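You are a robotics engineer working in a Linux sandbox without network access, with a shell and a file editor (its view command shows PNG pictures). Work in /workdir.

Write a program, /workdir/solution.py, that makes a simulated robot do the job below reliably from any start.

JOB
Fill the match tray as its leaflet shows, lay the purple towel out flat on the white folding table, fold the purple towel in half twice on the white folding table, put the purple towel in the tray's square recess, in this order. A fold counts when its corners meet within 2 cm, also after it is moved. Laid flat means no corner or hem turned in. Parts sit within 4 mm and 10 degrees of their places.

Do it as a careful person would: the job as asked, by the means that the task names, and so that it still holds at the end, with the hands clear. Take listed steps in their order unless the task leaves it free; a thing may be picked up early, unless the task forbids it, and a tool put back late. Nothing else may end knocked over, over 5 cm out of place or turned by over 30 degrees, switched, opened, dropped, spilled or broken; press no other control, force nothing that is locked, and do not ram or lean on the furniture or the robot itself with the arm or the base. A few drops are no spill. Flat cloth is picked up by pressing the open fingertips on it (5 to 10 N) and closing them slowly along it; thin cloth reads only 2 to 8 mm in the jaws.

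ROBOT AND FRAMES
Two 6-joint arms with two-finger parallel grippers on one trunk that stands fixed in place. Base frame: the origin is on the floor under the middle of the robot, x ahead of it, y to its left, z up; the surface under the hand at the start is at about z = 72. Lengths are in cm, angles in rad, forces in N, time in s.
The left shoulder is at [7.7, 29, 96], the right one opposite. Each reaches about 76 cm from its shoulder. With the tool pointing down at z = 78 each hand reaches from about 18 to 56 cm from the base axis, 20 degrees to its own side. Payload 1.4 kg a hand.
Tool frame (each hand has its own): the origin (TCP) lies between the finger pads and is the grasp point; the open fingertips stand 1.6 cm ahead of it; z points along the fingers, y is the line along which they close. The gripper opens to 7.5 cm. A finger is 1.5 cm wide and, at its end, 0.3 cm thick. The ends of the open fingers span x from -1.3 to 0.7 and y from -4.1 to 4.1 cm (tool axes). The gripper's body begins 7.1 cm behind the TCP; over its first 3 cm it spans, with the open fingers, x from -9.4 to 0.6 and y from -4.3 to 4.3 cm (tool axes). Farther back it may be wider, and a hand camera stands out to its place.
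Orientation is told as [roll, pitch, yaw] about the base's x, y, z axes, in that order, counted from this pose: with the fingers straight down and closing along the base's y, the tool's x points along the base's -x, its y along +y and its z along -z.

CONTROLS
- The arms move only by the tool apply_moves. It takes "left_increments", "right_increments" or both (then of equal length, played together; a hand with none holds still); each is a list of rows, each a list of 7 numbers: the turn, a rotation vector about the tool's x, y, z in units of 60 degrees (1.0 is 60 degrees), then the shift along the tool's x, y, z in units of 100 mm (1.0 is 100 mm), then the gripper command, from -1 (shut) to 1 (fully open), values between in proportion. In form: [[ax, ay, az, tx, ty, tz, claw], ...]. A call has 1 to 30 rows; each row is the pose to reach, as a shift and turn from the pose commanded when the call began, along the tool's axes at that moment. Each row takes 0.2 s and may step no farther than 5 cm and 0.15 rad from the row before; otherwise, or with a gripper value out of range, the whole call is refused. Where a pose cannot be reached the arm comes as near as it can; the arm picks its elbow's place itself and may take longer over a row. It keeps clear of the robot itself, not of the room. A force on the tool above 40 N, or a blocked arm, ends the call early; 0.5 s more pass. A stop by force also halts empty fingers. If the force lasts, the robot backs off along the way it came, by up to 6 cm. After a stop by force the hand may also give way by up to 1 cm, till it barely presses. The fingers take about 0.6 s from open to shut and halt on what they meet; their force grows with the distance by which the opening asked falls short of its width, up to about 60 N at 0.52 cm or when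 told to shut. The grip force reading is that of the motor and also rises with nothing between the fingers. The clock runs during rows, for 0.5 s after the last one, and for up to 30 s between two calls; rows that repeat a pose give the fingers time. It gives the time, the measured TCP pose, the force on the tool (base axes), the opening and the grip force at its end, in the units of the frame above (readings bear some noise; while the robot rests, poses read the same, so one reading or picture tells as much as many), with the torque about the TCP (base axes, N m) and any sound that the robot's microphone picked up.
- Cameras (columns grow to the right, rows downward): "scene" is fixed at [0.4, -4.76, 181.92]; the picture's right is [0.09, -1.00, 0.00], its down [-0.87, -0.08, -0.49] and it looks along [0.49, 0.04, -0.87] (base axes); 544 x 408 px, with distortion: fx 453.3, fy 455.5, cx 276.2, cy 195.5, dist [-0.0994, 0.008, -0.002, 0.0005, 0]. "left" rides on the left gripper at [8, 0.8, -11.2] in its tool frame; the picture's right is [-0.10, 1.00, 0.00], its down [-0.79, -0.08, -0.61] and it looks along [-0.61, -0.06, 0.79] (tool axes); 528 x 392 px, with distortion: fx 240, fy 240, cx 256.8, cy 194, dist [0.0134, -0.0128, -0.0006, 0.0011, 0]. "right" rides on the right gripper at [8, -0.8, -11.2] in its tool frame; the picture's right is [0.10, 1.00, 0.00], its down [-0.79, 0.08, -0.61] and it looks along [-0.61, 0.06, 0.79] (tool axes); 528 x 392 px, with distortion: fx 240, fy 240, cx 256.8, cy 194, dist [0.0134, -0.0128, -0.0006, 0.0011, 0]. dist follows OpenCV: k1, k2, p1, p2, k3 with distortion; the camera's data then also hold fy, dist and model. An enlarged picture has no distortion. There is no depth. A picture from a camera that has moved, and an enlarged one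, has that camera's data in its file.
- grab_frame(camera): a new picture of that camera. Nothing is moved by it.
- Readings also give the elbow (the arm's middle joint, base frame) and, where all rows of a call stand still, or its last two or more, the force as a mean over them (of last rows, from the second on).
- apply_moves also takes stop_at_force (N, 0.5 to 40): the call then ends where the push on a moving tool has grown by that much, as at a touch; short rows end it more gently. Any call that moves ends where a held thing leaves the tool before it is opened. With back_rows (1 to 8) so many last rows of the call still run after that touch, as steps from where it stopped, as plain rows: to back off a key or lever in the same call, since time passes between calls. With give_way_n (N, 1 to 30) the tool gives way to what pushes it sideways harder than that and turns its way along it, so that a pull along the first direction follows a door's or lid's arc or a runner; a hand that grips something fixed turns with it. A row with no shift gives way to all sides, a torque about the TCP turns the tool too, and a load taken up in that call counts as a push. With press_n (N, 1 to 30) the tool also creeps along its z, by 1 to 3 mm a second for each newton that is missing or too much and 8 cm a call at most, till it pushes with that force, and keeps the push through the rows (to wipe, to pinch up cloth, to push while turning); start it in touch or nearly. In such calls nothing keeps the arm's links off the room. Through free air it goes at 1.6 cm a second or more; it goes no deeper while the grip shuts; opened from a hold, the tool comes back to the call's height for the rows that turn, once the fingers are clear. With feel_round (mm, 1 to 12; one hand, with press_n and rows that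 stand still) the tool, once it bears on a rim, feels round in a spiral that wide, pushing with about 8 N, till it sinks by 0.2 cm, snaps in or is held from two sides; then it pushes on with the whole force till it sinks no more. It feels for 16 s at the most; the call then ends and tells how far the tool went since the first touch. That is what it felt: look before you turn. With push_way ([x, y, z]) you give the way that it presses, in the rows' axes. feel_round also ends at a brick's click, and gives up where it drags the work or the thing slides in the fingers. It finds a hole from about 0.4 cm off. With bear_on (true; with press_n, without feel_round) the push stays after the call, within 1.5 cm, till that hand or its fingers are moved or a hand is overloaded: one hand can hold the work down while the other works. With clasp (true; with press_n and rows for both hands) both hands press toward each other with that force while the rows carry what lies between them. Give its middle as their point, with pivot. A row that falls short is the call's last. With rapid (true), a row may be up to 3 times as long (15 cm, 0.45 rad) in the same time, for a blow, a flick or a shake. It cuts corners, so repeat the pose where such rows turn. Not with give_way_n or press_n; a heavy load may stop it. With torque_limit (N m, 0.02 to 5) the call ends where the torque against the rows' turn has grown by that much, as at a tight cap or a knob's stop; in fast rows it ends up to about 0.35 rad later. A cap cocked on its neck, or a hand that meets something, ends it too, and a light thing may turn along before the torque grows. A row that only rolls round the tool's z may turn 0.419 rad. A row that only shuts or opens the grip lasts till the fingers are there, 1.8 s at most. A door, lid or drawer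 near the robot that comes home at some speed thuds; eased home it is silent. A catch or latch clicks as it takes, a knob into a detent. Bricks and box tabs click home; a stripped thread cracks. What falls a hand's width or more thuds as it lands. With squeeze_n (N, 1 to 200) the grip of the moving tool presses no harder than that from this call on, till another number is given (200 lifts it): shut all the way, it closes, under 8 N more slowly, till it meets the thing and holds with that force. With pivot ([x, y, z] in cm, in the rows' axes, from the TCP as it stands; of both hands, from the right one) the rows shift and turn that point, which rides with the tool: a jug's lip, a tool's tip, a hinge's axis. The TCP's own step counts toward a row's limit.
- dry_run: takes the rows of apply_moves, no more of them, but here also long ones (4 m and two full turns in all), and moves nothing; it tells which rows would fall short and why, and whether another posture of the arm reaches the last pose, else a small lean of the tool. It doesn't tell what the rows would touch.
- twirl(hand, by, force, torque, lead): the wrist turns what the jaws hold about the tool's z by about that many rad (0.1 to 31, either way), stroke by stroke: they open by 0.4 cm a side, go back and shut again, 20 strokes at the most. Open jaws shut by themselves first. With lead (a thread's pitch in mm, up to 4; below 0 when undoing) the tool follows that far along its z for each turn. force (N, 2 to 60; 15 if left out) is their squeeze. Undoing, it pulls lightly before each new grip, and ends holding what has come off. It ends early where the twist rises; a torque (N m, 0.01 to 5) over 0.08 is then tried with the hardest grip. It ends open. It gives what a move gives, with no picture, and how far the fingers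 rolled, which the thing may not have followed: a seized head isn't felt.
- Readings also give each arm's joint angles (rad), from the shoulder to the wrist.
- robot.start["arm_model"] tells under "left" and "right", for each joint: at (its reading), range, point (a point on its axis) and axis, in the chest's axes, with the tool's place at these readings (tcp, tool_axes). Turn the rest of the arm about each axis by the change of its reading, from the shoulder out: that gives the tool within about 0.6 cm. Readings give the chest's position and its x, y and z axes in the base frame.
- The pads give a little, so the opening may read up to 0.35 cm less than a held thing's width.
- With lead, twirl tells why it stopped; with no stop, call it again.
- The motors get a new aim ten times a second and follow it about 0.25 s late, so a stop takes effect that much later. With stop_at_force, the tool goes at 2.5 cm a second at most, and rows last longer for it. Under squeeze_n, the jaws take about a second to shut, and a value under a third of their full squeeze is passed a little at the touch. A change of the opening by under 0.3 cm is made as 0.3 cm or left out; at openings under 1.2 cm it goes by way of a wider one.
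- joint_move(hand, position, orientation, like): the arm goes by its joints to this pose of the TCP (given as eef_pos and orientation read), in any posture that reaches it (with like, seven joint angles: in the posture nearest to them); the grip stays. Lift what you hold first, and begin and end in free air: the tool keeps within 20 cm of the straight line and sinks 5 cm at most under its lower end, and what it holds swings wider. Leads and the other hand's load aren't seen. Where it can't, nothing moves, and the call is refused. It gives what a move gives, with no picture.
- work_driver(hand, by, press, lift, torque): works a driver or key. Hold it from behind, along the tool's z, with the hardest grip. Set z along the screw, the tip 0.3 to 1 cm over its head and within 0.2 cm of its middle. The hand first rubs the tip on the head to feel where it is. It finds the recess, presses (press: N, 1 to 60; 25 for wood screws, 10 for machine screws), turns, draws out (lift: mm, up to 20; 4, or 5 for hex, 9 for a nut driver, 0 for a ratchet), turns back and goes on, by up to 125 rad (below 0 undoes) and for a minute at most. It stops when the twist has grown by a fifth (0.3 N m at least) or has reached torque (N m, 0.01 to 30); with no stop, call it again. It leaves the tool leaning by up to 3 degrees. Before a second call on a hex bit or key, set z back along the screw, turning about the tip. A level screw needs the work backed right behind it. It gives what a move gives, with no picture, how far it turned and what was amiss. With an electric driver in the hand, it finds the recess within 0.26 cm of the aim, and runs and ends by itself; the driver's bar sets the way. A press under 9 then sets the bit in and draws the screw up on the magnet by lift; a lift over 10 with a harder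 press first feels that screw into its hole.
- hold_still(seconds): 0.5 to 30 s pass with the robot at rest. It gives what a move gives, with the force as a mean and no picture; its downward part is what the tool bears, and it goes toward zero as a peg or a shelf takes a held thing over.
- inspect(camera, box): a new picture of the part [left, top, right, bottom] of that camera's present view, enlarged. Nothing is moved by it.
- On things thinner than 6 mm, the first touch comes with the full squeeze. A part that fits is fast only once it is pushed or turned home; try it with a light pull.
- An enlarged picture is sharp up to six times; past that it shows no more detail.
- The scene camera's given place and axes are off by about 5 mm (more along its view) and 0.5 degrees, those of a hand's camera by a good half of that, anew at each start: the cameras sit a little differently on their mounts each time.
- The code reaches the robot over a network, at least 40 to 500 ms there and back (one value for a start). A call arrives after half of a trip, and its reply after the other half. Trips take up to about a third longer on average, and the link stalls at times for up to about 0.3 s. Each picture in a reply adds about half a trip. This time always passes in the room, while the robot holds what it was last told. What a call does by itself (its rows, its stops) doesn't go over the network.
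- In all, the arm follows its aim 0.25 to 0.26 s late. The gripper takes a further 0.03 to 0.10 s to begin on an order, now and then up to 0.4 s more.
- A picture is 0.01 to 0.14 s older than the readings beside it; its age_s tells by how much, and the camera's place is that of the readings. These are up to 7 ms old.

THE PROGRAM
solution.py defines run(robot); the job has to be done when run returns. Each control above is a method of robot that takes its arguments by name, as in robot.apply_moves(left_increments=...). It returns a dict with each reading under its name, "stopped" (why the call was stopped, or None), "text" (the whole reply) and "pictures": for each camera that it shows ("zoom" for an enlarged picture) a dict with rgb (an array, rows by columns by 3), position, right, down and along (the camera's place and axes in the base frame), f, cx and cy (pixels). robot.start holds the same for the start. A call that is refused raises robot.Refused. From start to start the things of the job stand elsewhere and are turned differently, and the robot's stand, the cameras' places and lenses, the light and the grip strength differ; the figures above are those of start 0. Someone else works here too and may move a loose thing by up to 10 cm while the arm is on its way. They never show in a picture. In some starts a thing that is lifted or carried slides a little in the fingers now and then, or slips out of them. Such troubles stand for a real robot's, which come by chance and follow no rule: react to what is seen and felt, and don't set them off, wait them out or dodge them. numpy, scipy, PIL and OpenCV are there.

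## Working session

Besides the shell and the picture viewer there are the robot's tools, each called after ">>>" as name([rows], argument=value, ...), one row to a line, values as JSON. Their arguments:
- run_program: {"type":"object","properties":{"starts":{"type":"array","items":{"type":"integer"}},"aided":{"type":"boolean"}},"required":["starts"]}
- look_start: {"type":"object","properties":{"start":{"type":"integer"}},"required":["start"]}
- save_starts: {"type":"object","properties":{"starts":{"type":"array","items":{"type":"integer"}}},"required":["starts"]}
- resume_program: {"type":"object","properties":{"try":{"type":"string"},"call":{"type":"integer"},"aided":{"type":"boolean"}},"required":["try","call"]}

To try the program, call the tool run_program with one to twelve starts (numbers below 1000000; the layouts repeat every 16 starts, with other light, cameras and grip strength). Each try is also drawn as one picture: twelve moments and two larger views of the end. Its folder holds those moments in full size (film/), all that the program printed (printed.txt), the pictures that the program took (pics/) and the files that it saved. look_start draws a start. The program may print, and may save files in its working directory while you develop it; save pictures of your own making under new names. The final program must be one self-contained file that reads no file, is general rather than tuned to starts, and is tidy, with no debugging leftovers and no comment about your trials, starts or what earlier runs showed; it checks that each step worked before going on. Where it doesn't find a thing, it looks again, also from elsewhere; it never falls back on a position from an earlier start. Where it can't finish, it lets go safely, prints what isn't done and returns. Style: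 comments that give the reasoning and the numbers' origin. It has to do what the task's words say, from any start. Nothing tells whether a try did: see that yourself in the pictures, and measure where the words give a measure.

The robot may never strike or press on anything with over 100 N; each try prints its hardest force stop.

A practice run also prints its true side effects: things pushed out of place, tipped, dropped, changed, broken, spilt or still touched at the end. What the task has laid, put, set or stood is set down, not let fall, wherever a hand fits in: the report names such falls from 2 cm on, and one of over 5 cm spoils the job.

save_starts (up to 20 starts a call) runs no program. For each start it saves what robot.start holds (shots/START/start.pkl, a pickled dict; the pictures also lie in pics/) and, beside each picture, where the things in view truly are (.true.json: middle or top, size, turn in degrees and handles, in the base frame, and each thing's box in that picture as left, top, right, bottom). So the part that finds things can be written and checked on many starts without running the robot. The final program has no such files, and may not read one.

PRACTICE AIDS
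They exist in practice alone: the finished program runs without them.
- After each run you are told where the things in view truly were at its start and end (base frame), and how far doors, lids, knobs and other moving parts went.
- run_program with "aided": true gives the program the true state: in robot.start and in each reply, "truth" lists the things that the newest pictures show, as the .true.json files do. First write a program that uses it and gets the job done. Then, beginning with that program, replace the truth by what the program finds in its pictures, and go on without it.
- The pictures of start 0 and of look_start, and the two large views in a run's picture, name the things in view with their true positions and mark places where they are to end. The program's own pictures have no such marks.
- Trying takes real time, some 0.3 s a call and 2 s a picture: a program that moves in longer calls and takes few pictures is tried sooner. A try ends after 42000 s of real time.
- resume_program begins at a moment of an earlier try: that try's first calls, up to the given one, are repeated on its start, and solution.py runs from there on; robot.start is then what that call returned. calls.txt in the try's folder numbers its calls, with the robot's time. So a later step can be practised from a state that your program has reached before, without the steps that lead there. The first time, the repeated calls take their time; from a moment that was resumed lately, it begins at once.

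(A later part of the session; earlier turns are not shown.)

```bash
cd /workdir; cat src/50_fill.py src/90_main.py
```

```text
# ------------------------------------------------------------------------------------- what stands on the table

# The robot's own shelf, measured in side views, and the 7 mm that the robot keeps from it.
SHELF = np.array([[-9.0, -46.0, 80.8], [16.7, 46.0, 88.9]])
LEAFLET = 28.0      # the leaflet's foot lies this far along the tray from its middle, and it leans away from there


@functools.cache
def gripper_points(arm, opening):
    """Points all over the outside of the fingers, the gripper's body, the wrist and the camera, in the tool's axes."""
    points = []
    for z in np.arange(TIP, FINGER[-1, 0], -0.75):
        low, high, thick = (np.interp(-z, -FINGER[:, 0], FINGER[:, i]) for i in (1, 2, 3))
        points += [(x, sign * (opening / 2 + y), z) for x in np.linspace(low, high, 2 + int((high - low) / 1.5))
                   for y in (0, thick) for sign in (-1, 1)]
    points += itertools.product(np.linspace(-9.4, 0.7, 5), np.linspace(-5, 5, 5), (-6.5, -9.0))
    points += [(-4.4 + 3.6 * d[0], 3.6 * d[1], z) for d in ring(np.zeros(3), 1, 8)[0] for z in (-12, -16, -20)]
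    points += [(x, 0, -11.8) for x in (1, 3, 5)]
    points += itertools.product((7.2, 10.4), np.sign(arm.eye[1]) * 0.8 + np.array([-1.6, 1.6]), (-10.5, -13.7))
    return np.array(points)


def outside_box(points, low, high):
    return np.linalg.norm(np.maximum(np.maximum(low - points, points - high), 0), axis=-1)


class Table:
    """The tray, the parts and the towel, as last seen."""

    def __init__(self, rig, tray):
        self.rig, self.tray, self.first_tray = rig, tray, tray
        self.parts = [Part(name) for name in KINDS]
        self.towel = np.zeros((0, 2))
        self.chart = self.room = None

    def holds(self, place):
        """Whether a place is in front of the robot and of the leaflet, not far from the tray and within reach."""
        u, v, _ = self.first_tray.local(place)
        return (place[0] > 12 and u < LEAFLET and abs(v) < 62
                and min(norm((place - shoulder)[:2]) for shoulder in SHOULDER.values()) < 72)

    def covered(self, view, parts, margin=0.25):
        """Where the robot or one of these parts covers a picture."""
        mask = view.hidden.copy()
        for part in parts:
            if part.centre is not None:
                mask |= hull_mask(view, part.contour(view, part.centre, part.axes), margin)
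        return mask

    def note(self, view):
        """Takes in where a picture shows the parts that are not in the tray yet."""
        corners = self.tray.corners()
        tray = hull_mask(view, np.r_[corners, corners - 1.8 * UP], 0.7)
        for part in sorted(self.parts, key=lambda part: not (part.ball and part.colour)):
            if part.seated:
                continue
            # A sliver of a ball has the colour of the pick or the shaper; wood and felt have those of three parts.
            others = [other for other in self.parts if other is not part and (other.seated or other.ball and other.colour)]
            blocked = self.covered(view, others, 0.5)
            if part.name in ('green chalk', 'timer', 'shaper'):
                blocked |= tray
            for likeness, centre, yaw in sorted(part.sightings(view, blocked), key=lambda seen: -seen[0]):
                if likeness > 0.45 and self.holds(centre) and all(norm(centre - no) > 1.5 for no in part.refuted):
                    same = part.centre is not None and norm(centre - part.centre) < 3
                    if likeness > min(part.likeness - 0.1 * same, 0.7):
                        part.centre, part.axes, part.likeness = centre, rot([0, 0, yaw]), likeness
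                    break

    def overview(self):
        """Parks the arms and takes in the table from the scene camera, with the towel and the bare ground."""
        rig = self.rig
        area = np.array([self.tray.point(u, v, TABLE) for u in (-20, LEAFLET) for v in (10, 52)])
        rig.park(*rig.arms.values(), clear=area)
        whole = rig.look()
        self.chart, self.room = bare_table(whole)
        self.towel = self.chart.xy[::3, ::3][self.chart.draw(whole, purple(whole), TABLE + 1.5)[::3, ::3] > 0.5]
        self.note(rig.look(None, area, 2.0))
        return whole

    def search(self, wanted):
        """Looks from one place after another until all the wanted parts have been seen clearly."""
        def found():
            return all(part.likeness > 0.6 for part in wanted)

        whole = self.overview()
        if not found():
            self.note(whole)
        for u, v in (-9, 25), (10, 25), (-9, 43), (12, 43), (-5, 0), (10, 0), (0, 62):
            views = self.views_of(self.tray.point(u, v, TABLE))
            while not found() and (view := next(views, None)):
                self.note(view)

    @staticmethod
    def lookout(arm, target, distance):
        """The pose, as upright as the arm allows, from which a hand's camera shows a place; or None."""
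        poses = (vantage(arm, target, heading(target - SHOULDER[arm.side]) + turn * DEG, tilt * DEG, distance)
                 for turn in (0, 30, -30) for tilt in (0, 8, 15, 25, 35))
        return next(((p, R) for p, R in poses if arm.slack(p, R) > 0.1 and p[0] > 22 and p[2] > 84
                     and (p + R @ arm.eye)[2] > 94), None)

    def views_of(self, target, distance=34, margin=None):
        """Yields a picture of a place from each hand that can get one, the nearer arm first."""
        for arm in sorted(self.rig.arms.values(), key=lambda arm: norm(target - SHOULDER[arm.side])):
            pose = self.lookout(arm, target, distance)
            if pose:
                self.rig.go(arm, *pose, OPEN)
                yield self.rig.look(arm, margin and [target], margin)

    def clearance(self, points, skip=None, ground=True):
        """How near some points come to the parts (but skip), the shelf, the leaflet and, with ground, tray and table."""
        u, v, z = self.first_tray.local(points).T
        gaps = [outside_box(points, *SHELF), np.maximum(LEAFLET + 0.6 * (z - TABLE) - u, abs(v - 10) - 24)]
        if ground:
            half = np.array([*TRAY_HALF, 0])
            gaps += [z - TABLE - 0.3, outside_box(self.tray.local(points), -half, half + TRAY_TOP * UP)]
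        for part in self.parts:
            if part is not skip and part.centre is not None:
                own = (points - part.centre) @ part.axes
                if part.ball:
                    gaps.append(np.linalg.norm(own, axis=1) - BALL)
                else:
                    beside = np.hypot(own[:, 0], own[:, 1]) - part.half * (1.3 if part.square else 1)
                    gaps.append(np.hypot(np.maximum(beside, 0), np.maximum(abs(own[:, 2]) - part.height / 2, 0)))
        return min(gap.min() for gap in gaps)

    def measure_tray(self, view, carried=(), reaches=(0.6, 0.35, 0.2, 0.12)):
        """Fits the tray in a hand's picture, leaving out what the parts hide. Returns the fitted view, or None."""
        view = copy.copy(view)
        view.hidden = self.covered(view, [part for part in self.parts if part.seated] + list(carried), 0.35)
        fitted, quality = self.tray.fit(view, 0.006, 0.4, reaches)
        return fitted if quality > 0.55 else None

    def update_tray(self, arm, carried=()):
        """Finds the tray again from above, also if it has been moved; the parts in it go along."""
        for attempt in range(3):
            view = self.rig.look(arm)
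            fitted = self.measure_tray(view, carried, (1.0, 0.6, 0.35, 0.2))
            tray = self.tray.as_seen(view, fitted) if fitted else Tray.spot(self.rig.look() if attempt else view, self.tray)
            if tray:
                self.tray = tray
                for part in self.parts:
                    if part.seated:
                        part.centre, part.axes = part.seat(tray), tray.axes
            if fitted:
                return
        raise Trouble('the tray could not be found again')


# ---------------------------------------------------------------------------------------------- filling the tray

TILTS = (-38, -30, -20, -10, 0, 8, 15, 22, 28, 34)    # degrees
LEAN = 14 * DEG     # a part goes into its pocket leaning so, which puts its low edge 4 to 8 mm ahead of the high one
SQUEEZE = 30.0      # N; some ten times a ball's weight, and gentle enough for the chalk's card box


def width_in(part, axes, R):
    """How wide a part is between the jaws."""
    return 2 * part.half * (abs(R[:, 1] @ axes[:, :2]).sum() if part.square else 1)


def jaws_for(part, axes, R):
    """The opening that takes a part in with 8 mm to spare on each side."""
    return min(OPEN, width_in(part, axes, R) + 1.6)


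def hand_for(part, centre, R):
    """Where the TCP must be to hold an upright part or a ball with its middle there."""
    if part.ball:
        return centre - R @ [-0.3, 0, 0.5]
    # The fingertips take the top 1.2 to 2.2 cm only, so that they stay above the tray when the part is down in it.
    depth = min(part.height - 2.05, 1.6)
    return centre + (part.height / 2 - depth) * UP - R @ [0, 0, 1.2]


def hover_for(part, R):
    """The step from a grasp up to where the hand waits and looks, with the fingertips 2 cm over the part."""
    return (6.5 if part.ball else 4.0) * way_up(R)


def best_lean(table, arm, part, seat, R, body):
    """The side toward which a held part can best lean as it enters its pocket, as (room, slack, direction).

    It leans along the jaws, where its place in the hand is least well known; chalk leans onto a corner.
    """
    options, foot = [], at(seat, TRAY_FLOOR)
    for turn in (45, -45, 135, -135) if part.square else (0, 180):
        low = toward(hand_yaw(R) + turn * DEG)
        lean, p = rot(LEAN * np.cross(UP, low)), hand_for(part, seat, R)
        options.append((table.clearance(at(seat, TRAY_TOP - 0.4) + (p + body @ R.T - foot) @ lean.T, part, False),
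                        arm.slack(at(seat, TRAY_TOP) + lean @ (p - foot), lean @ R), low))
    return max(options, key=lambda option: min(option[0], 1.1, 6 * option[1] - 0.1) + 0.3 * R[:, 2] @ option[2])


def attitudes(part, centre, axes, askew):
    """The hand's axes that could hold a part, as (extra cost, tilt, axes). With askew, chalk is taken by its edges too."""
    for turn, tilt in itertools.product(range(0, 360, 15), TILTS):
        R = attitude(heading(axes[:, 0]) + turn * DEG, tilt * DEG)
        if not part.square or turn % 90 == 0:
            yield 0.0, tilt, R
        elif askew:
            yield 1.5, tilt, R
        if part.ball and centre[0] < 26 and tilt in (-20, 0, 15, 28):
            for lean in 15, 27, 39:     # a ball near the shelf is also taken with the hand leaning out
                yield lean / 80, tilt, rot([0, lean * DEG, 0]) @ R


def stances(table, arm, part, centre, axes, seating=False, askew=False):
    """The ways in which an arm can hold a part at a place, as (cost, tilt, axes of the hand), the best first."""
    radial, result = heading(centre - SHOULDER[arm.side]), []
    for cost, tilt, R in attitudes(part, centre, axes, askew):
        p, hover = hand_for(part, centre, R), hover_for(part, R)
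        slack = min(arm.slack(p, R), arm.slack(p + hover, R))
        if slack < 0.04:
            continue
        shape = gripper_points(arm, round(jaws_for(part, axes, R) - 0.7 * seating, 1))
        body = p + shape @ R.T
        room = min(table.clearance(body, part, not seating), table.clearance(np.r_[body + hover / 2, body + hover], part))
        if seating and not part.ball:
            room, slack = map(min, (room, slack), best_lean(table, arm, part, centre, R, shape))
        if room < 0.25 or slack < 0.04:
            continue
        sight = np.linspace(centre, p + R @ arm.eye + (0 if seating else hover), 12)[2:]
        towel = np.linalg.norm(table.towel[:, None] - body[shape[:, 2] > 0, :2], axis=-1).min(initial=9)
        result.append((cost + 0.035 * abs(tilt - 10) + 0.08 * seating * max(0, tilt - 20) + 0.25 * abs(wrap(heading(-R[:, 0]) - radial))
                       + 4 * max(0, 0.3 - slack) + 2 * max(0, 1.1 - room) + 0.4 * max(0, 2.5 - towel)
                       + 0.6 * max(0, 1.3 - table.clearance(sight, part, False)), tilt, R))
    return sorted(result, key=lambda stance: stance[0])


def best_move(table, part, start, goal, seating):
    """The cheapest way to carry a part from start to goal, each (middle, axes).

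    An upright part must keep its lean in the jaws, so the hand needs the same tilt at both ends.
    Returns (cost, arm, axes of the hand at the start, axes of the hand at the goal), or None.
    """
    options = []
    for arm in table.rig.arms.values():
        puts = stances(table, arm, part, *goal, seating)
        takes = stances(table, arm, part, *start, askew=not seating) if puts else []
        for tilt in TILTS:
            take = next((stance for stance in takes if stance[1] == tilt), None)
            put = next((stance for stance in puts if part.ball or stance[1] == tilt), None)
            if take and put:
                options.append((take[0] + put[0], arm, take[2], put[2]))
    return min(options, key=lambda option: option[0], default=None)


def plan(table, part):
    """How to take a part to its seat, or else to a free place from which that can be done.

    Returns (cost, arm, axes of the hand at the start, axes of the hand at the goal, the free place or None), or None.
    """
    start, seat = (part.centre, part.axes), (part.seat(table.tray), table.tray.axes)
    direct = best_move(table, part, start, seat, True)
    options = [(*direct, None)] if direct else []
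    if direct and (direct[0] < 3.5 or part.ball):
        return options[0]
    places = [at(xy, TABLE + part.height / 2) for xy in table.chart.xy[::6, ::6][table.room[::6, ::6] > 3.5]]
    places = [place for place in places if table.holds(place) and place[0] > 27 and table.tray.local(place)[1] > 15
              and table.clearance(place[None], part, False) > 5]
    places.sort(key=lambda place: max(norm(place - seat[0]), norm(place - part.centre)) + place[0] / 2)
    for place in places[:24:4]:
        goal = place, rot([0, 0, heading(place - SHOULDER['right'])])
        first = best_move(table, part, start, goal, False)
        onward = first and best_move(table, part, goal, seat, True)
        if onward:
            options.append((first[0] + onward[0] + 1, *first[1:], place))
        if len(options) >= 3:
            break
    return min(options, key=lambda option: option[0], default=None)


def close_look(table, arm, part):
    """Measures a part twice from the hand that hovers over it. Returns whether it lies still, where it was expected."""
    def fit(view, guess):
        level = TABLE + part.height / 2
        centre, axes, quality = part.fit(view, at(guess, level), part.axes, [1, 1, 0.4 if part.ball else 0.25],
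                                         [0, 0, 0.3 * part.square], (0.9, 0.5, 0.25, 0.12))
        # A ball may lie 7 mm higher, on its rest. The others' height is better known than their size tells it.
        return centre if part.ball else view.on_plane(view.project(centre), level), axes, quality

    expected, part.likeness = part.centre, 0.0
    whole = table.rig.look(arm)
    table.note(whole)
    if norm((part.centre - expected)[:2]) > 1.8:
        return False
    first = fit(whole, part.centre)[0]
    centre, axes, quality = fit(table.rig.look(arm, [first], part.height / 2 + 2.0), first)
    if quality < (0.25 if part.likeness > 0.45 else 0.5):
        part.refuted.append(expected)
        part.centre, part.likeness = None, 0.0
        return False
    part.centre, part.axes, part.likeness = centre, axes, 0.9
    return norm((centre - first)[:2]) < 0.8


def take_part(table, arm, part, R):
    """Picks a part up. Returns its pose in the tool's axes, or None if it has to be looked for again."""
    rig, hover, opening, before = table.rig, hover_for(part, R), jaws_for(part, part.axes, R), part.axes
    if rig.go(arm, hand_for(part, part.centre, R) + hover, R, opening) or not close_look(table, arm, part):
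        return None
    if part.square:
        turn = wrap(heading(part.axes[:, 0]) - heading(before[:, 0]), math.pi / 2)
        if abs(turn) > 12 * DEG:
            return None
        R = rot([0, 0, turn]) @ R
    p = hand_for(part, part.centre, R)
    if rig.move({arm: arm.path((p + 0.7 * hover, R), (p, R), step=1.3, rows=2)}):
        return None
    rig.settle(arm, p, R)
    p, R, _ = arm.pose
    hold = (part.centre - p) @ R * [1, 0, 1], R.T @ part.axes
    rig.grip({arm: 0.0}, 2, squeeze_n=SQUEEZE)
    if not holding(arm, part) or rig.move({arm: arm.path((p + 0.4 * hover, R), step=1.0)}) or not holding(arm, part):
        let_go(rig, arm, opening, hover)
        return None
    return hold


def holding(arm, part):
    """Whether the jaws are as far apart as the part is wide; the pads give by up to 3.5 mm."""
    return 2 * part.half - 0.5 < arm.gap < 2 * part.half * (1.42 if part.square else 1) + 0.3


def let_go(rig, arm, opening, step):
    rig.grip({arm: opening})
    p, R, _ = arm.pose
    rig.move({arm: arm.path((p + step, R), step=1.6)})
    rig.renew(arm)


def upright(part, hold, R, axes):
    """The tool's axes, turned a little so that the held part stands upright and, if square, square to these axes."""
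    if part.ball:
        return R
    R = rot(np.cross(R @ hold[1][:, 2], UP)) @ R
    if part.square:
        R = rot([0, 0, wrap(heading(axes[:, 0]) - heading(R @ hold[1][:, 0]), math.pi / 2)]) @ R
    return R


def sight_seat(table, arm, part, hold):
    """Where a held part's pocket is, as this hand sees it in one enlarged picture: its mouth and its axes."""
    mouth = at(part.seat(table.tray), TRAY_TOP)
    p, R, _ = arm.pose
    part.centre, part.axes = p + R @ hold[0], R @ hold[1]
    view = table.rig.look(arm, [mouth, part.centre], 5.0)
    fitted = table.measure_tray(view, [part]) or view
    # The part too was placed by where its ray met a level plane, so an error in the hand's height cancels.
    return view.on_plane(fitted.project(mouth), TRAY_TOP), view.R @ fitted.R.T @ table.tray.axes


def seat_ball(table, arm, part, hold, R):
    """Lowers a ball into its hole, where it has 2 cm of room and centres itself. Returns whether it got there."""
    p = part.seat(table.tray) - R @ hold[0]
    return not table.rig.move({arm: arm.path((p + 2 * UP, R), step=2.0) + glide((p + 2 * UP, R, 0), (p, R, 0), 0.5)})


def seat_in_pocket(table, arm, part, hold, R, miss):
    """Puts a held part into its pocket; miss (cm) shifts the first touch. Returns whether it reached the floor.

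    A pocket is only 1 mm wider on each side, less than the joints' friction lets the arm aim. So the part leans, dips
    its low edge in well clear of the wall, is pushed against that wall, which lines it up, and is righted as it sinks.
    The pushes are 2 to 4 N: more than the joints' friction, less than what would slide the tray.
    """
    rig = table.rig
    mouth, axes = at(part.seat(table.tray), TRAY_TOP), table.tray.axes
    low = best_lean(table, arm, part, part.seat(table.tray), R, gripper_points(arm, arm.gap + 0.9))[2]
    aside, foot = np.cross(UP, low), hold[0] - part.height / 2 * hold[1][:, 2]
    start = (miss[0] - 0.65) * low + miss[1] * aside

    def pose(place, lean):
        """The tool's pose with the middle of the part's foot at that place."""
        leaning = rot(lean * aside) @ upright(part, hold, R, axes)
        return place - leaning @ foot, leaning

    def where():
        return arm.pose[0] + arm.pose[1] @ foot

    def push(step, lean, *forces):
        """Moves the foot on by a step, if nothing holds it, with these forces (toward the low side, aside, down)."""
        goal = pose(where() + step, lean)
        rig.move({arm: arm.path(*[arm.pushing(*goal, np.array([low, aside, -UP]).T @ force) for force in forces],
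                                step=0.6, rows=2)}, touching=True)
        return where()[2] - TRAY_TOP

    if rig.move({arm: arm.path(pose(mouth + start + 1.5 * UP, LEAN), step=1.6, rows=2)}):
        return False
    mouth, axes = sight_seat(table, arm, part, hold)
    rig.move({arm: arm.path(pose(mouth + start + 0.8 * UP, LEAN), pose(mouth + start + 0.1 * UP, LEAN), step=0.4, rows=2)},
             touching=True)
    touch = where()[2] - TRAY_TOP
    for _ in range(3):
        before, touch = touch, push(-0.1 * UP, LEAN, (0, 0, 1.5))
        if touch > before - 0.2:
            break
    push(0.5 * low, LEAN, (1.0, 0, 2.5), (2.5, 0, 2.5))
    if (where() - mouth) @ low < 0:     # friction has held it short of the wall
        push(0.3 * low, LEAN, (3.5, 0, 1.5))
    push(0.2 * low, LEAN, (2.5, 2, 2.5), (2.5, -2, 2.5), (2.5, 0, 2.5))
    if norm((where() - mouth)[:2]) > 1.1:
        return False
    height = push(-0.3 * UP, 0.0, (1.5, 0, 3))
    for _ in range(3):
        before = height
        if height > TRAY_FLOOR - TRAY_TOP + 0.15:
            height = push(-0.2 * UP, 0.0, (0, 2, 3.5), (-2, 0, 3.5), (0, -2, 3.5), (2, 0, 3.5), (0, 0, 4))
        if height > before - 0.15:
            break
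    # The floor is 1.4 cm under the rim. A part that has slid in the jaws still shows that drop after its first touch.
    seated = height < -0.8 or height < touch - 1.05
    if seated:
        push(0 * UP, 0.0, (0, 0, 1))
    return seated


def check_seated(table, view, part):
    """Whether a picture shows a part in its seat. A pocket leaves no choice of place, so it only has to be still there."""
    part.centre, part.axes = part.seat(table.tray), table.tray.axes
    fitted = table.measure_tray(view, [part]) or view
    if part.ball:
        fitted.hidden = view.hidden
        centre, _, quality = part.fit(fitted, part.centre, part.axes, [0.5, 0.5, 0.05], [0, 0, 0], (0.5, 0.3, 0.15))
        part.seated = quality > 0.35 and norm((centre - part.centre)[:2]) < 0.6
    else:
        top = ring(at(part.centre, TRAY_FLOOR + part.height), 0.7 * part.half, 12)[0]
        part.seated = sample(part.tint(view), fitted.project(top)).mean() > 0.5
    return part.seated


def set_down(table, arm, part, hold, centre, R):
    """Stands a held part on the table."""
    rig = table.rig
    R = upright(part, hold, R, R @ hold[1])
    p = centre - R @ hold[0]
    rig.go(arm, p + 2 * UP, R)
    rig.move({arm: arm.path((p - 0.1 * UP, R), step=0.5)}, touching=True)
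    part.centre, part.axes = arm.pose[0] + arm.pose[1] @ hold[0], rot([0, 0, heading(R @ hold[1][:, 0])])
    let_go(rig, arm, min(OPEN, arm.gap + 1.4), hover_for(part, R))


def fetch(table, part):
    """One attempt to bring a part nearer to its seat. Returns False if there is none to make."""
    for _ in range(2):
        if part.centre is None:
            table.search([part])
        if part.centre is None:
            part.refuted.clear()
    move = part.centre is not None and plan(table, part)
    if move:
        carry_part(table, part, *move[1:])
    return bool(move)


def carry_part(table, part, arm, R_take, R_put, place):
    """Picks a part up and seats it or, given a place, stands it there. One that won't go in is put back."""
    rig = table.rig
    hold = take_part(table, arm, part, R_take)
    if hold is None:
        return
    if place is not None:
        set_down(table, arm, part, hold, place, R_put)
        return
    origin = part.centre
    try:
        for miss in (0, 0), (-0.5, 0.25), (0.45, -0.25), (0, 0):
            rig.go(arm, at(hand_for(part, part.seat(table.tray), R_put), 85.0), R_put)
            if not holding(arm, part):
                break
            p, R, _ = arm.pose
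            part.centre, part.axes = p + R @ hold[0], R @ hold[1]
            table.update_tray(arm, [part])
            if seat_ball(table, arm, part, hold, R_put) if part.ball else seat_in_pocket(table, arm, part, hold, R_put, miss):
                let_go(rig, arm, min(OPEN, arm.gap + 1.0), 1.2 * hover_for(part, R_put))
                seat = part.seat(table.tray)
                views = itertools.chain([rig.look(arm, [seat], 6.0)], table.views_of(seat, 30, 12))
                any(check_seated(table, view, part) for view in views)
                break
    finally:
        if arm.opening == 0 and holding(arm, part):
            set_down(table, arm, part, hold, origin, R_take)
        elif not part.seated:
            part.centre, part.likeness = None, 0.0


def fill_tray(table):
    """Goes through the leaflet's steps. Within a step, a part that its neighbour shuts in waits for that neighbour."""
    table.search(table.parts)
    for step in table.parts[:3], table.parts[3:5], table.parts[5:]:
        for _ in range(5 * len(step)):
            if not any(fetch(table, part) for part in step if not part.seated):
                break
        for part in step:
            if not part.seated:
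                raise Trouble(f'the {part.name} is not in its place')


# ------------------------------------------------------------------------------------------------------ the job

STEPS = ('fill the tray', 'lay the towel flat', 'fold it in half', 'fold it in half again', 'put it in the recess')


def review(table):
    """Looks into the tray once more. A part that no picture shows in its seat counts as not seated again."""
    unseen = table.parts
    views = itertools.chain(*(table.views_of(table.tray.point(u, 0), 30, 16) for u in (10, 15)))
    while unseen and (view := next(views, None)):
        unseen = [part for part in unseen if not check_seated(table, view, part)]
    for part in unseen:
        part.centre, part.likeness = None, 0.0
    return not unseen


def run(robot):
    rig, towel, undone = Rig(robot), None, STEPS
    try:
        table = Table(rig, calibrate(rig))
        fill_tray(table)
        undone, towel = STEPS[1:], Towel(table)
        towel.work()
        undone, towel = STEPS[:1], None
        if not review(table):
            fill_tray(table)
        print('The job is done.')
    except (Trouble, robot.Refused) as trouble:
        if towel and towel.folds is not None:
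            undone = undone[towel.folds + 1:]
        print(f'Stopped, because {trouble}. Not done: {", ".join(undone)}.')
    rig.park(*rig.arms.values())
```

```bash
cd /workdir; cat src/dev2.py tmp/hooks.py tmp/e8.py; cat build.sh; cat tmp/ed.py
```

```text
# ---- development hooks (logging only)
import pickle as _pk, time as _tm, os as _os, sys as _sys, traceback as _tb
np.set_printoptions(precision=2, suppress=True, linewidth=190)
class D:
    t0=_tm.time(); n=0; truth={}; rig=None; time=0; tag=''; f=None
START=int(_os.getcwd().rsplit('start',1)[-1]) if 'start' in _os.getcwd() else -1
def log(*a):
    if D.f is None: D.f=open('dev.txt','a',buffering=1)
    print('[%6.1f %4d p%d]'%(D.time,_tm.time()-D.t0,D.n),*[round(float(x),3) if isinstance(x,(float,np.floating)) else x for x in a],file=D.f)
class _Spy:
    def __init__(s,robot):
        s._r=robot; s.start=robot.start; s.Refused=robot.Refused; s._note(robot.start)
    def _note(s,r):
        D.time=r.get('time',D.time)
        for t in r.get('truth') or []: D.truth[t['name']]=t
        if r.get('stopped'): log('STOPPED',r['stopped'])
        D.last=r
        return r
    def __getattr__(s,k):
        f=getattr(s._r,k)
        return lambda **kw: s._note(f(**kw))
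_init=Rig.__init__
def _i(self,robot):
    _init(self,_Spy(robot)); D.rig=self
Rig.__init__=_i
_look=Rig.look
def _l(self,arm=None,*a,**k):
    v=_look(self,arm,*a,**k)
    _os.makedirs('v',exist_ok=True)
    white=arm.white if arm else self.white
    d={k:x for k,x in v.__dict__.items() if k not in('rgb','hsv','smooth','hidden')}
    d.update(png=cv2.imencode('.png',np.round(v.rgb*white).astype('u1'))[1],hid=cv2.imencode('.png',v.hidden)[1],white=white,cam=arm.side if arm else 'scene',
             tag=D.tag or _sys._getframe(1).f_code.co_name,truth=dict(D.truth),time=D.time,
             arms={s:dict(read=x.read,offset=x.offset,shift=x.shift,eye=x.eye,eye_axes=x.eye_axes,gap=x.gap,opening=x.opening,force=x.force) for s,x in self.arms.items()})
    _pk.dump(d,open('v/%03d.pkl'%D.n,'wb')); v.number=D.n; D.n+=1
    return v
Rig.look=_l
NAMES={'white ball':'white match ball','red ball':'red match ball','yellow ball':'yellow match ball','blue chalk':'blue match chalk','green chalk':'green match chalk','timer':'sand shot timer','pick':'capped tip pick','shaper':'round tip shaper'}
def spy(owner,name,fmt=None):
    f=owner[name] if isinstance(owner,dict) else getattr(owner,name)
    def g(*a,**k):
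        try: r=f(*a,**k)
        except Exception as e:
            log(name,'RAISED',repr(e)); raise
        try: log(name,*(fmt(r,*a,**k) if fmt else [r]))
        except IndexError: pass
        except Exception as e: log(name,"fmt error",repr(e))
        return r
    if isinstance(owner,dict): owner[name]=g
    else: setattr(owner,name,g)
G=globals()
spy(Tray,'fit',lambda r,s,v,*a:['q',r[1],'dc',r[0].c-v.c,'dR',rotvec(r[0].R@v.R.T)/DEG])
spy(G,'fingertips',lambda r,rig,arm:[arm.side,r and (r[2]-r[0].project(r[1])).ravel()/r[0].scale(r[1][0])])
spy(G,'adjust',lambda r,rig,*a:['tray',r.centre,r.yaw/DEG,*[(a.offset/DEG,a.shift,a.eye) for a in rig.arms.values()]])
def _terr(part,c):
    t=D.truth.get(NAMES[part.name]); return None if t is None or c is None else np.array(c)-t['centre']
spy(G,'plan',lambda r,t,p:[p.name,'cost',r[0],r[1].side,'take yaw/tilt',heading(-r[2][:,0])/DEG,math.asin(r[2][2,0]*-1)/DEG,'seat' if r[4] is None else r[4],'put',heading(-r[3][:,0])/DEG,math.asin(r[3][2,0]*-1)/DEG])
spy(G,'close_look',lambda r,t,a,p:[r,p.centre,'vs truth',_terr(p,p.centre)])
spy(G,'take_part',lambda r,t,a,p,R:[r and r[0],'gap',a.gap])
spy(G,'sight_seat',lambda r,t,a,p,h:['foot off',p.centre-p.height/2*p.axes[:,2]-r[0],'true',_trueoff(p)-p.height/2*(p.axes[:,2]-UP)-1.4*UP,'lean',p.axes[:2,2]/DEG])
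spy(G,'seat_in_pocket',lambda r,t,a,p,h,*k:[r,'foot z',(a.pose[0]+a.pose[1]@h[0])[2]-p.height/2-TRAY_TOP,'F',a.force])
_move=Rig.move
def _m(self,paths,*a,**k):
    r=_move(self,paths,*a,**k);f=_sys._getframe(1)
    if f.f_code.co_name=='push':
        L=f.f_back.f_locals;log('      push',np.array([L['low'],L['aside'],UP])@(L['where']()-L['mouth']),'F',np.array([L['low'],L['aside'],UP])@L['arm'].force)
    return r
Rig.move=_m
spy(G,'check_seated',lambda r,t,a,p:[r,'true off',_trueoff(p),D.truth.get(NAMES[p.name],{}).get('tilt')])
spy(Table,'search',lambda r,t,w:[[(p.name,round(p.likeness,2),None if p.centre is None else round(norm(_terr(p,p.centre)[:2]),1) if _terr(p,p.centre) is not None else '?') for p in w]])
def _trueoff(p):
    T=D.truth.get('wooden match tray');t=D.truth.get(NAMES[p.name])
    return None if not(T and t) else np.array(t['centre'])-p.seat(Tray(*T['centre'][:2],(T['yaw']+90)*DEG))
_play=Rig.play
def _p(self,tracks,touching,options):
    r=_play(self,tracks,touching,options)
    if r: log('PLAY STOP',r,[(a.side,a.pose[0],t[-1][0]) for a,t in tracks.items()])
    return r
Rig.play=_p
_pfit=Part.fit
def _pf(self,view,c,ax,*a):
    r=_pfit(self,view,c,ax,*a)
    if _sys._getframe(1).f_code.co_name not in('pale_sightings','<genexpr>'): log('   pfit',self.name,'q',r[2],'d',r[0]-c)
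    return r
Part.fit=_pf

def tw(): return D.truth.get('purple towel',{})
def own(): return np.array(tw().get('own_corners',np.zeros((4,3))),float)
def tilt_of(R): return round(hand_yaw(R)/DEG),round(math.asin(-R[2,0])/DEG)
def spread4():
    o=own();return 'maxH %.2f max3 %.2f'%(max(norm((a-b)[:2]) for a in o for b in o),max(norm(a-b) for a in o for b in o))
def corners_line(): return ['open',tw().get('lies_open',0),'top',tw().get('top_z'),own().tolist(),spread4()]
_oblong=Outline.oblong
def _ob(r):
    c=_oblong(r);f=c is not None and Figure(c);o=own()
    log('   outline area %.0f seen %.2f miss %.2f wavy %.2f'%(r.area,r.seen.mean(),getattr(r,'missing',9),getattr(r,'wavy',9)),f and (np.array(f.depths),np.array(f.widths)),
        'err',f and np.array([np.linalg.norm((o-k)[:,:2],axis=1).min() for k in c]))
    return c
Outline.oblong=_ob
spy(Towel,'see',lambda r,s:['folds',s.folds,bool(r[0]),[round(h[0],2) for h in sorted(r[1],reverse=True)[:4]],'\n      TRUE',*corners_line()])
spy(Towel,'find_site',lambda r,s:[r.middle,heading(r.ahead)/DEG])
spy(Towel,'plan_spread',lambda r,s,h:[[(len(g.sides),g.point[:2]) for g in h],r and ['cost',round(float(r[0]),1),'way',r[5][0].round(1),[(a.side,tilt_of(r[1][a]),tilt_of(r[2][a])) for a in r[1]]]])
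spy(Grasp,'found_by',lambda r,s,rig,arm:[arm.side,s.point,r and r.point-s.point,'to true',r and (lambda d:d[np.linalg.norm(d[:,:2],axis=1).argmin()])(own()-r.point)])
spy(G,'pinch',lambda r,rig,g,ax:[[(a.side,tilt_of(ax[a]),'gap',round(a.gap,2),'tip',tip_of(a),'bite',r[a]) for a in r]])
spy(G,'follow',lambda r,rig,curve,rows,start=0,end=1.:[rows,[(a.side[0],tip_of(a),'off',tip_of(a)-s[0],round(a.gap,2)) for a,s in curve(end).items()]])
spy(Towel,'fold');spy(Towel,'put_down');spy(Towel,'spread');spy(G,'review')
spy(Towel,'stowed',lambda r,s:[r,'END',s.table.tray.local(own()).round(1).tolist(),spread4(),'top',tw().get('top_z'),'\n     CORNERS',*corners_line()])
_move2=Rig.move
def _m2(self,paths,*a,**k):
    r=_move2(self,paths,*a,**k);f=_sys._getframe(1)
    if f.f_code.co_name in('pinch','release'):
        for arm in paths:
            g=f.f_locals['grasps'][arm];R=f.f_locals['axes'][arm];p,Q,_=arm.pose
            fi=g.finger(R,arm.gap);fo=fi*[1,-1,1];i,o=p+Q@fi-g.point,p+Q@fo-g.point
            log('      ',f.f_code.co_name,arm.side[0],'inner %.2f z %.2f outer %.2f z %.2f gap %.2f'%(i@g.inward,i[2],o@g.inward,o[2],arm.gap),'F',arm.force)
    return r
Rig.move=_m2
_follow=follow
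def follow(rig,curve,rows,start=0.,end=1.):
    _follow(rig,curve,rows,start,end)
    who=_sys._getframe(1).f_code.co_name
    if SHOTS and (who=='stow' or who=='fold' and rows in(4,7) or who=='spread' and rows in(18,)):
        D.tag=who+' %d'%rows
        arms=list(curve(0))
        if who=='stow' or who=='fold': [rig.look(a,[tip_of(a)],8) for a in arms]
        if who!='fold' and rows>10: rig.look(None,[tip_of(a)-8*UP for a in arms],20)
        D.tag='';log('   own',own().tolist(),spread4())
SHOTS=True
def packet():
    """corner offsets in the packet's frame (x toward the fold-1 crease, y away from the fold-2 crease), top to bottom"""
    o=own();m=o.mean(0);d=unit((np.array(tw()['centre'])-m)*[1,1,0]);A=rot([0,0,heading(d)+math.pi/4])
    p=(o[np.argsort(-o[:,2])]-[0,0,72.3])@A
    return 'PACKET '+' '.join('[%.1f %.1f %.1f]'%tuple(q-p[-1]*[1,1,0]) for q in p)+' '+spread4()
spy(G,'transfer',lambda r,t,s,e,route,*a,**k:[bool(r),getattr(route,'args',[''])[0]] if _sys._getframe(2).f_code.co_name!='plan_spread' else [][0])

CLOTH_ONLY=(4,5,12,20,21,28,36,37,44,52,53,60)
ROUNDS=9
if START in CLOTH_ONLY:
    def fill_tray(table): table.search(table.parts)
    def review(table): return True
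_run=run
def run(robot):
    try: _run(robot)
    except Exception as e:
        log(_tb.format_exc()); print('error',repr(e))
    D.rig.look();log('FINAL CORNERS',*corners_line());print(spread4())
#!/bin/bash
# usage: build.sh files...
cat "$@" > /workdir/solution.py
def sub(path,old,new,count=1):
    path='/workdir/src/'+path;s=open(path).read()
    assert old in s,(path,old[:60])
    open(path,'w').write(s.replace(old,new) if count==0 else s.replace(old,new,count))
def between(path,a,b,new):
    path='/workdir/src/'+path;s=open(path).read();i=s.index(a);j=s.index(b,i) if b else len(s)
    open(path,'w').write(s[:i]+new+s[j:])
B,R,T,P,F,C,M,DV='10_base.py','20_rig.py','30_tray.py','40_parts.py','50_fill.py','60_cloth.py','90_main.py','dev2.py'
```

```bash
cd /workdir; cat src/60_outline.py; cat tmp/lib.py; cat tmp/fo.py; ls runs | tail -14
```

```text
# ---------------------------------------------------------------------------------------------- seeing the towel

TOWEL, LAYER = 25.8, 0.55   # the towel's side and thickness, measured in pictures


def cross(a, b):
    return a[..., 0] * b[..., 1] - a[..., 1] * b[..., 0]


def line_through(points):
    """The best line through points in the plane: its middle, its way from first to last, and their scatter about it."""
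    middle = points.mean(0)
    _, spread, axes = np.linalg.svd(points - middle, full_matrices=False)
    return middle, axes[0] * np.sign(axes[0] @ (points[-1] - points[0])), spread[1] / math.sqrt(len(points))


def square_about(middle, half, yaw=0.0, count=2):
    """A grid of count by count points that fills a level square."""
    shares = np.linspace(-half, half, count)
    return middle + np.array([(x, y, 0) for x in shares for y in shares]) @ rot([0, 0, yaw]).T


def towel_middle(view):
    """The middle of the largest purple patch in a picture, as a list of one point or of none."""
    chart = Chart((10, -70), (85, 80), 0.5)
    mask = (chart.draw(view, purple(view), TABLE + 1.0) > 0.5).astype(np.uint8)
    blobs = cv2.findContours(mask, cv2.RETR_EXTERNAL, cv2.CHAIN_APPROX_SIMPLE)[0]
    area, middle = max(map(hull_area, blobs), key=lambda blob: blob[0], default=(0, None))
    return [at(chart.places(middle), TABLE)] if area * chart.cell ** 2 > 25 else []


class Outline:
    """The towel's footprint around middle: points 1 mm apart, counter-clockwise, and which of them are in plain sight."""

    def __init__(self, views, middle, half, layers=1):
        chart, self.ground, self.layers = Chart(middle - half, middle + half, 0.07), middle[2], layers
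        cloth = unseen = 1.0
        # A place lies under the cloth if its foot and its top look purple in every picture that shows them.
        # That leaves out the cloth's sides, and much of what a heap hides behind itself.
        levels = self.ground + 0.05, self.ground + layers * LAYER
        for view in views:
            tint, hidden = purple(view), cv2.dilate(view.hidden, np.ones((5, 5), np.uint8)).astype(np.float32)
            blind = np.maximum(*(chart.draw(view, hidden, z, 1.0) for z in levels))
            cloth = np.minimum(cloth, np.maximum(blind, np.minimum(*(chart.draw(view, tint, z) for z in levels))))
            unseen = np.minimum(unseen, blind)
        unseen[[0, -1]] = unseen[:, [0, -1]] = 1
        mask = ((cloth > 0.5) & (unseen < 0.5)).astype(np.uint8)
        contours = cv2.findContours(mask, cv2.RETR_EXTERNAL, cv2.CHAIN_APPROX_NONE)[0]
        contour = max(contours, key=cv2.contourArea, default=np.zeros((1, 1, 2), np.int32))
        rough = gaussian_filter1d(chart.places(contour[:, 0]), 1.0, axis=0, mode='wrap')
        way = np.r_[0, np.linalg.norm(np.diff(rough, axis=0), axis=1).cumsum()]
        self.points = np.array([np.interp(np.arange(0, way[-1] + 0.05, 0.1), way, k) for k in rough.T]).T
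        self.seen = sample(cv2.dilate(unseen, np.ones((5, 5), np.uint8)), chart.pixels(self.points)) == 0
        self.area, self.middle = cv2.contourArea(contour) * chart.cell ** 2, at(self.points.mean(0), self.ground)
        tangents = np.roll(self.points, -3, 0) - np.roll(self.points, 3, 0)
        self.normals = tangents[:, ::-1] * [1, -1] / np.maximum(np.linalg.norm(tangents, axis=1, keepdims=True), 1e-6)

    def rim(self, point, outward):
        """How far beyond a point lies the edge that faces outward; None if none is seen within 2.5 cm."""
        offsets = self.points - point[:2]
        beyond = offsets @ outward[:2]
        near = self.seen & (abs(cross(offsets, outward)) < 0.6) & (abs(beyond) < 2.5) & (self.normals @ outward[:2] > 0.7)
        return float(np.median(beyond[near])) if near.sum() > 3 else None

    def locate(self, point, sides, aside=0.0):
        """Finds a corner or a place on a hem again near where it is expected, given which ways its edges face; or None.

        With aside, the first edge is measured that far from the corner, and the second may be out of sight.
        """
        for back in 3.0, 1.4:
            steps = []
            for side, distance in zip(sides, (aside or back, back)):
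                steps.append(self.rim(point - distance * (sum(sides) - side), side))
                point = point + (steps[-1] or 0.0) * side
        return None if None in steps[:1 if aside else 2] else point

    def oblong(self):
        """The corners of the straight-sided figure that the towel makes, counter-clockwise; None if it makes none.

        A corner that is turned in by 2 cm each way leaves the figure's corner 1.4 cm outside the cloth.
        """
        if self.area < 80:
            return None
        box = cv2.boxPoints(cv2.minAreaRect(self.points.astype(np.float32))).astype(float)
        box = box[::int(np.sign(cross(box[1] - box[0], box[2] - box[1])))]
        lines = []
        for a, b in zip(box, np.roll(box, -1, 0)):
            share = (self.points - a) @ (b - a) / norm(b - a) ** 2
            own = self.seen & (abs(share - 0.5) < 0.42) & (cross(self.normals, unit(b - a)) > 0.7)
            if own.sum() < 3 * norm(b - a):
                return None
            lines.append(line_through(self.points[own]))
        corners = np.array([a + u * cross(b - a, v) / cross(u, v)
                            for (a, u, _), (b, v, _) in zip(lines, lines[1:] + lines[:1])])
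        self.missing = np.linalg.norm(self.points[:, None] - corners, axis=-1).min(0).max()
        self.wavy = max(line[2] for line in lines)
        # In a stack each layer has its own corners, which makes the figure less neat.
        neat = self.missing < 0.95 + 0.2 * self.layers and self.wavy < 0.33 + 0.07 * self.layers
        return np.c_[corners, np.full(4, self.ground)] if neat else None

    def tips(self):
        """Where the outline comes to a point, as {index: (likeness to one of the towel's corners, place, sides)}.

        Folds make such points too, but theirs are rounded, or are not square.
        """
        points, count, found = self.points, len(self.points), {}
        before, after = (np.roll(points, k, 0) - points for k in (9, -9))
        angle = np.arctan2(cross(after, before), (after * before).sum(1)) % (2 * math.pi)
        for i in np.flatnonzero((angle == minimum_filter1d(angle, 25, mode='wrap')) & (angle < 150 * DEG)):
            legs = [(i + sign * np.arange(3, 17)) % count for sign in (1, -1)]
            if self.seen[np.r_[i, legs[0][:8], legs[1][:8]]].all():
                (a, u, bent_a), (b, v, bent_b) = (line_through(points[leg]) for leg in legs)
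                blunt = norm(a + u * cross(b - a, v) / max(cross(u, v), 0.2) - points[i])
                askew = math.asin(np.clip(u @ v, -1, 1))
                likeness = math.exp(-(askew / (18 * DEG)) ** 2 - (blunt / 0.25) ** 2 - ((bent_a + bent_b) / 0.06) ** 2)
                found[i] = likeness, at(points[i], self.ground), [toward(heading(-u - v) + k * math.pi / 4) for k in (1, -1)]
        return found

    def hem(self, start, sense):
        """For how many points the outline runs straight from one of them, forward (sense 1) or backward (-1)."""
        run = self.points[(start + sense * np.arange(round(10 * TOWEL) + 15)) % len(self.points)] - self.points[start]
        # A hem that lies flat bows by 3 percent at most.
        return next((n - 5 for n in range(30, len(run), 5)
                     if abs(cross(run[:n], unit(run[n]))).max() > 0.3 + 0.002 * n), len(run))
import glob,pickle,json,time,sys
for f in sorted(glob.glob('/workdir/src/[1-8]0_*.py')): exec(compile(open(f).read(),f,'exec'))
np.set_printoptions(precision=2,suppress=True,linewidth=190)
def truth(s): return {t['name']:t for t in json.load(open(f'/workdir/shots/{s}/pics/000_scene.true.json'))['things']}
class Fake:
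    def __init__(s,start): s.start=start
def rig_of(s): return Rig(Fake(pickle.load(open(f'/workdir/shots/{s}/start.pkl','rb'))))
def u8(v): return np.clip(v.rgb[:,:,::-1]*220,0,255).astype('u1').copy()
def sheet(ims,n,w=None,out='/workdir/tmp/a.png'):
    w=w or min(544,1632//n);h=w*3//4
    ims=[cv2.resize(i,(w,h),interpolation=cv2.INTER_AREA) for i in ims]
    while len(ims)%n: ims.append(ims[0]*0)
    cv2.imwrite(out,np.vstack([np.hstack(ims[i:i+n]) for i in range(0,len(ims),n)]))
NAMES={'white ball':'white match ball','red ball':'red match ball','yellow ball':'yellow match ball','blue chalk':'blue match chalk','green chalk':'green match chalk','timer':'sand shot timer','pick':'capped tip pick','shaper':'round tip shaper'}
def rundir(r,s): return '/workdir/runs/%03d_start%d'%(r,s)
def load(r,s,n):
    d=pickle.load(open(rundir(r,s)+'/v/%03d.pkl'%n,'rb'));v=View.__new__(View);v.__dict__=d
    v.rgb=cv2.imdecode(d['png'],1).astype('f4')/d['white'];v.hidden=cv2.imdecode(d['hid'],0)
    v.smooth=cv2.GaussianBlur(v.rgb,(0,0),.7);v.hsv=cv2.cvtColor(v.smooth,cv2.COLOR_RGB2HSV);v.n=n
    return v
def views(r,s): return (load(r,s,n) for n in range(len(glob.glob(rundir(r,s)+'/v/*.pkl'))))
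def show(v,hid=False,label=None):
    im=u8(v)
    if hid: cv2.drawContours(im,cv2.findContours(v.hidden,cv2.RETR_LIST,cv2.CHAIN_APPROX_SIMPLE)[0],-1,(255,255,0),1)
    cv2.putText(im,label or f'{v.n} {v.tag}',(4,22),0,.8,(0,255,255),2);return im
def dots(im,px,col=(0,255,0),r=1):
    for p in np.reshape(px,(-1,2)):
        if np.isfinite(p).all() and abs(p).max()<5000: cv2.circle(im,(int(round(p[0])),int(round(p[1]))),r,col,-1)
    return im
# fo.py RUN starts: corner offsets after each fold / stow, in the towel's axes (ahead,left), relative to the bottom near-right corner
import sys,re,numpy as np
np.set_printoptions(precision=1,suppress=True,linewidth=200,floatmode='fixed',sign=' ')
for s in sys.argv[2:]:
    L=open(f'/workdir/runs/{sys.argv[1]}_start{s}/dev.txt').read().split('\n');last=None;n=0;pend=False
    for i,l in enumerate(L):
        if '] fold True' in l: pend=True;n+=1
        if 'TRUE open' in l or 'CORNERS' in l:
            o=np.array(eval(re.search(r'(\[\[.*\]\])',l)[1]));op=float(l.split('open')[1].split()[0])
            if op>0.93:
                m=o.mean(0);e=[o[1]-o[0],o[2]-o[1]];a=max([k*x for x in e for k in(1,-1)],key=lambda x:x[0]);a=a/np.linalg.norm(a);lf=np.cross([0,0,1],a);A=np.array([a,lf,[0,0,1]])
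                idx={(i,j):int((o@(i*a+j*lf)).argmax()) for i in(1,-1) for j in(1,-1)};order=[idx[-1,-1],idx[1,-1],idx[1,1],idx[-1,1]];n=0;o0=o
            elif pend or 'CORNERS' in l:
                p=(o[order]-[0,0,72.3])@A.T
                if n==1: print(s,'fold1 R',p[1]-p[0],'L',p[2]-p[3],'moved',((o-o0)[order]@A.T)[[0,3],:2].ravel())
                else: print(s,'  fold2' if pend else '  later',*(q-p[0]*[1,1,0] for q in p),'max %.2f'%max(np.hypot(*(x-y)[:2]) for x in p for y in p))
            pend=False
023_start10
024_start101
024_start103
024_start104
024_start105
024_start106
024_start107
024_start108
024_start110
024_start111
024_start96
024_start97
024_start99
025_start10
```

```bash
cd /workdir; python3 tmp/fo.py 024 96 97 99 101 103 104 105 106 107 108 110 111 2>&1 | cut -c1-220; for s in 96 97 99 103 104 105 106 107 108 110 111; do echo "$s: $(grep -E '\] (fold|spread|stowed) ' runs/024_start$s/dev.txt | awk '{print $1,$2,$3,$4,$5,$6}' | sed -E 's/\[ *([0-9]+)\.[0-9] +[0-9]+ (p[0-9]+)\]/\1:\2/' | tr '\n' ';' | cut -c1-400)"; done
```

```text
96 fold1 R [-1.8  1.8 -0.3] L [ 0.6  0.6  0.7] moved [ 1.4 -0.8  0.4  0.1]
96   fold2 [ 0.0  0.0  1.7] [-1.6 -0.2  0.9] [ 1.0  1.3  0.8] [ 0.3  0.5  0.1] max 3.00
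96   later [ 0.0  0.0  2.1] [-0.5  1.2  1.2] [ 2.0  3.4  1.3] [ 0.9  2.4  0.5] max 3.97
96   later [ 0.0  0.0  2.1] [-0.5  1.2  1.2] [ 2.0  3.4  1.3] [ 0.9  2.4  0.5] max 3.97
97 fold1 R [-1.9  2.5  0.0] L [ 0.6  1.1  1.2] moved [ 0.7 -0.4  0.0 -0.1]
97   fold2 [ 0.0  0.0  1.6] [-1.3 -0.8  0.4] [ 1.0  0.8  0.5] [ 0.4 -0.4  0.0] max 2.88
97   later [ 0.0  0.0  1.6] [-1.3 -0.8  0.4] [ 1.0  0.8  0.5] [ 0.4 -0.4  0.0] max 2.88
99   later [ 0.0  0.0  1.3] [ 21.7 -11.8   0.0] [ 10.9   6.6   0.6] [ 6.2  9.0  0.0] max 25.93
101   later [ 0.0  0.0  0.1] [ 4.9 -9.1  0.2] [10.0 -7.3  0.0] [  9.7  11.7   0.5] max 21.34
103 fold1 R [-1.8  1.6  0.2] L [ 0.7  0.7  0.3] moved [ 1.0 -0.5  0.3 -0.3]
103   fold2 [ 0.0  0.0  2.5] [-1.6  0.4  1.6] [-0.3  0.2  0.1] [-1.1 -0.5  0.0] max 1.68
103   later [ 0.0  0.0  3.0] [-1.2  1.6  2.6] [ 0.3  4.3  2.2] [ 0.1  3.8  1.7] max 4.31
103   later [ 0.0  0.0  3.0] [-1.2  1.6  2.6] [ 0.3  4.3  2.2] [ 0.1  3.8  1.7] max 4.31
104   later [ 0.0  0.0  0.0] [ 15.2   8.1   0.5] [-4.9 21.3  1.5] [-7.2 22.5  1.8] max 26.65
105 fold1 R [-0.8  1.0  1.0] L [ 0.4  0.4  0.7] moved [ 0.4 -0.0  0.5 -0.0]
105   fold2 [ 0.0  0.0  2.5] [-0.7  1.0  1.2] [-0.7  0.8  0.5] [-1.0  0.4  0.0] max 1.23
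105   later [ 0.0  0.0  2.8] [-0.6  1.2  1.6] [-0.5  1.1  0.8] [-1.0  0.7  0.4] max 1.37
105   later [ 0.0  0.0  2.8] [-0.6  1.2  1.6] [-0.5  1.1  0.8] [-1.0  0.7  0.4] max 1.37
106 fold1 R [-0.6  0.4  1.0] L [ 0.4  0.5  0.8] moved [ 0.2  0.1  0.6  0.2]
106   fold2 [ 0.0  0.0  2.5] [ 0.0  1.0  1.2] [ 0.3  0.5  0.6] [-0.2  0.1  0.1] max 1.00
106   later [ 0.0  0.0  2.9] [-0.1  1.4  1.6] [ 0.3  1.2  1.0] [-0.3  0.6  0.5] max 1.40
106   later [ 0.0  0.0  2.9] [-0.1  1.4  1.6] [ 0.3  1.2  1.0] [-0.3  0.6  0.5] max 1.40
107 fold1 R [-0.7  1.3  1.5] L [ 1.2  0.3  0.5] moved [ 0.8 -0.7  0.3  0.1]
107   fold2 [ 0.0  0.0  2.1] [-0.6  0.1  0.6] [ 0.8  0.5  0.5] [-0.4  0.0  0.1] max 1.51
107   later [ 0.0  0.0  4.2] [-1.0  1.2  3.3] [-0.7  3.4  3.0] [-1.5  2.7  2.8] max 3.50
107   later [ 0.0  0.0  4.2] [-1.0  1.2  3.3] [-0.7  3.4  3.0] [-1.5  2.7  2.8] max 3.50
108   later [ 0.0  0.0  0.1] [ 12.3  21.0   0.0] [ 11.7  24.1   2.5] [-3.9  5.3  1.4] max 26.80
110 fold1 R [-0.3  1.3  1.7] L [ 1.0  0.4  0.4] moved [ 0.6 -0.1  0.6  0.1]
110   fold2 [ 0.0  0.0  1.7] [-0.2  0.3  0.7] [ 1.2  1.1  0.6] [ 0.3  0.8  0.4] max 1.71
110   later [ 0.0  0.0  1.9] [ 0.5  1.5  1.0] [ 2.1  2.8  1.0] [ 1.1  3.1  0.8] max 3.47
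110   later [ 0.0  0.0  1.9] [ 0.5  1.5  1.0] [ 2.1  2.8  1.0] [ 1.1  3.1  0.8] max 3.47
111   later [ 0.0  0.0  0.3] [ -0.8 -20.0   0.6] [  9.0 -18.5   0.0] [ 6.2  0.5  0.8] max 21.61
96: 410:p72 spread None;453:p77 spread None;504:p82 spread None;555:p92 fold True;588:p98 fold True;624:p106 stowed True;
97: 415:p68 spread None;428:p70 spread RAISED;495:p77 spread None;551:p83 spread RAISED;630:p90 spread None;677:p100 fold True;722:p107 fold True;
99: 536:p64 spread None;615:p71 spread None;669:p76 spread None;726:p82 spread RAISED;796:p88 spread None;833:p92 spread RAISED;879:p96 spread None;913:p100 spread RAISED;971:p106 spread None;
103: 371:p63 spread RAISED;425:p69 spread None;476:p75 spread RAISED;531:p81 spread None;604:p88 spread None;643:p98 fold True;679:p104 fold True;717:p112 stowed False;
104: 423:p70 spread None;489:p77 spread None;542:p83 spread None;627:p90 spread None;668:p94 spread RAISED;727:p100 spread None;785:p106 spread RAISED;847:p112 spread None;889:p116 spread RAISED;
105: 434:p63 spread None;479:p73 fold True;517:p79 fold True;557:p87 stowed True;
106: 427:p65 spread None;471:p69 spread RAISED;574:p76 spread None;649:p83 spread None;693:p93 fold True;730:p99 fold True;767:p107 stowed True;
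107: 417:p65 spread RAISED;484:p71 spread None;546:p78 spread None;595:p83 spread None;642:p88 spread None;709:p95 spread None;753:p105 fold True;790:p111 fold True;829:p119 stowed False;
108: 378:p59 spread None;428:p64 spread None;437:p66 spread RAISED;500:p72 spread None;536:p76 spread RAISED;600:p82 spread RAISED;648:p87 spread RAISED;701:p92 spread RAISED;770:p98 spread RAISED;
110: 377:p63 spread None;425:p68 spread None;494:p75 spread None;534:p85 fold True;568:p91 fold True;604:p99 stowed True;
111: 414:p67 spread None;486:p74 spread None;532:p78 spread None;597:p84 spread RAISED;669:p90 spread None;709:p94 spread RAISED;783:p101 spread None;823:p105 spread None;900:p112 spread None;
```

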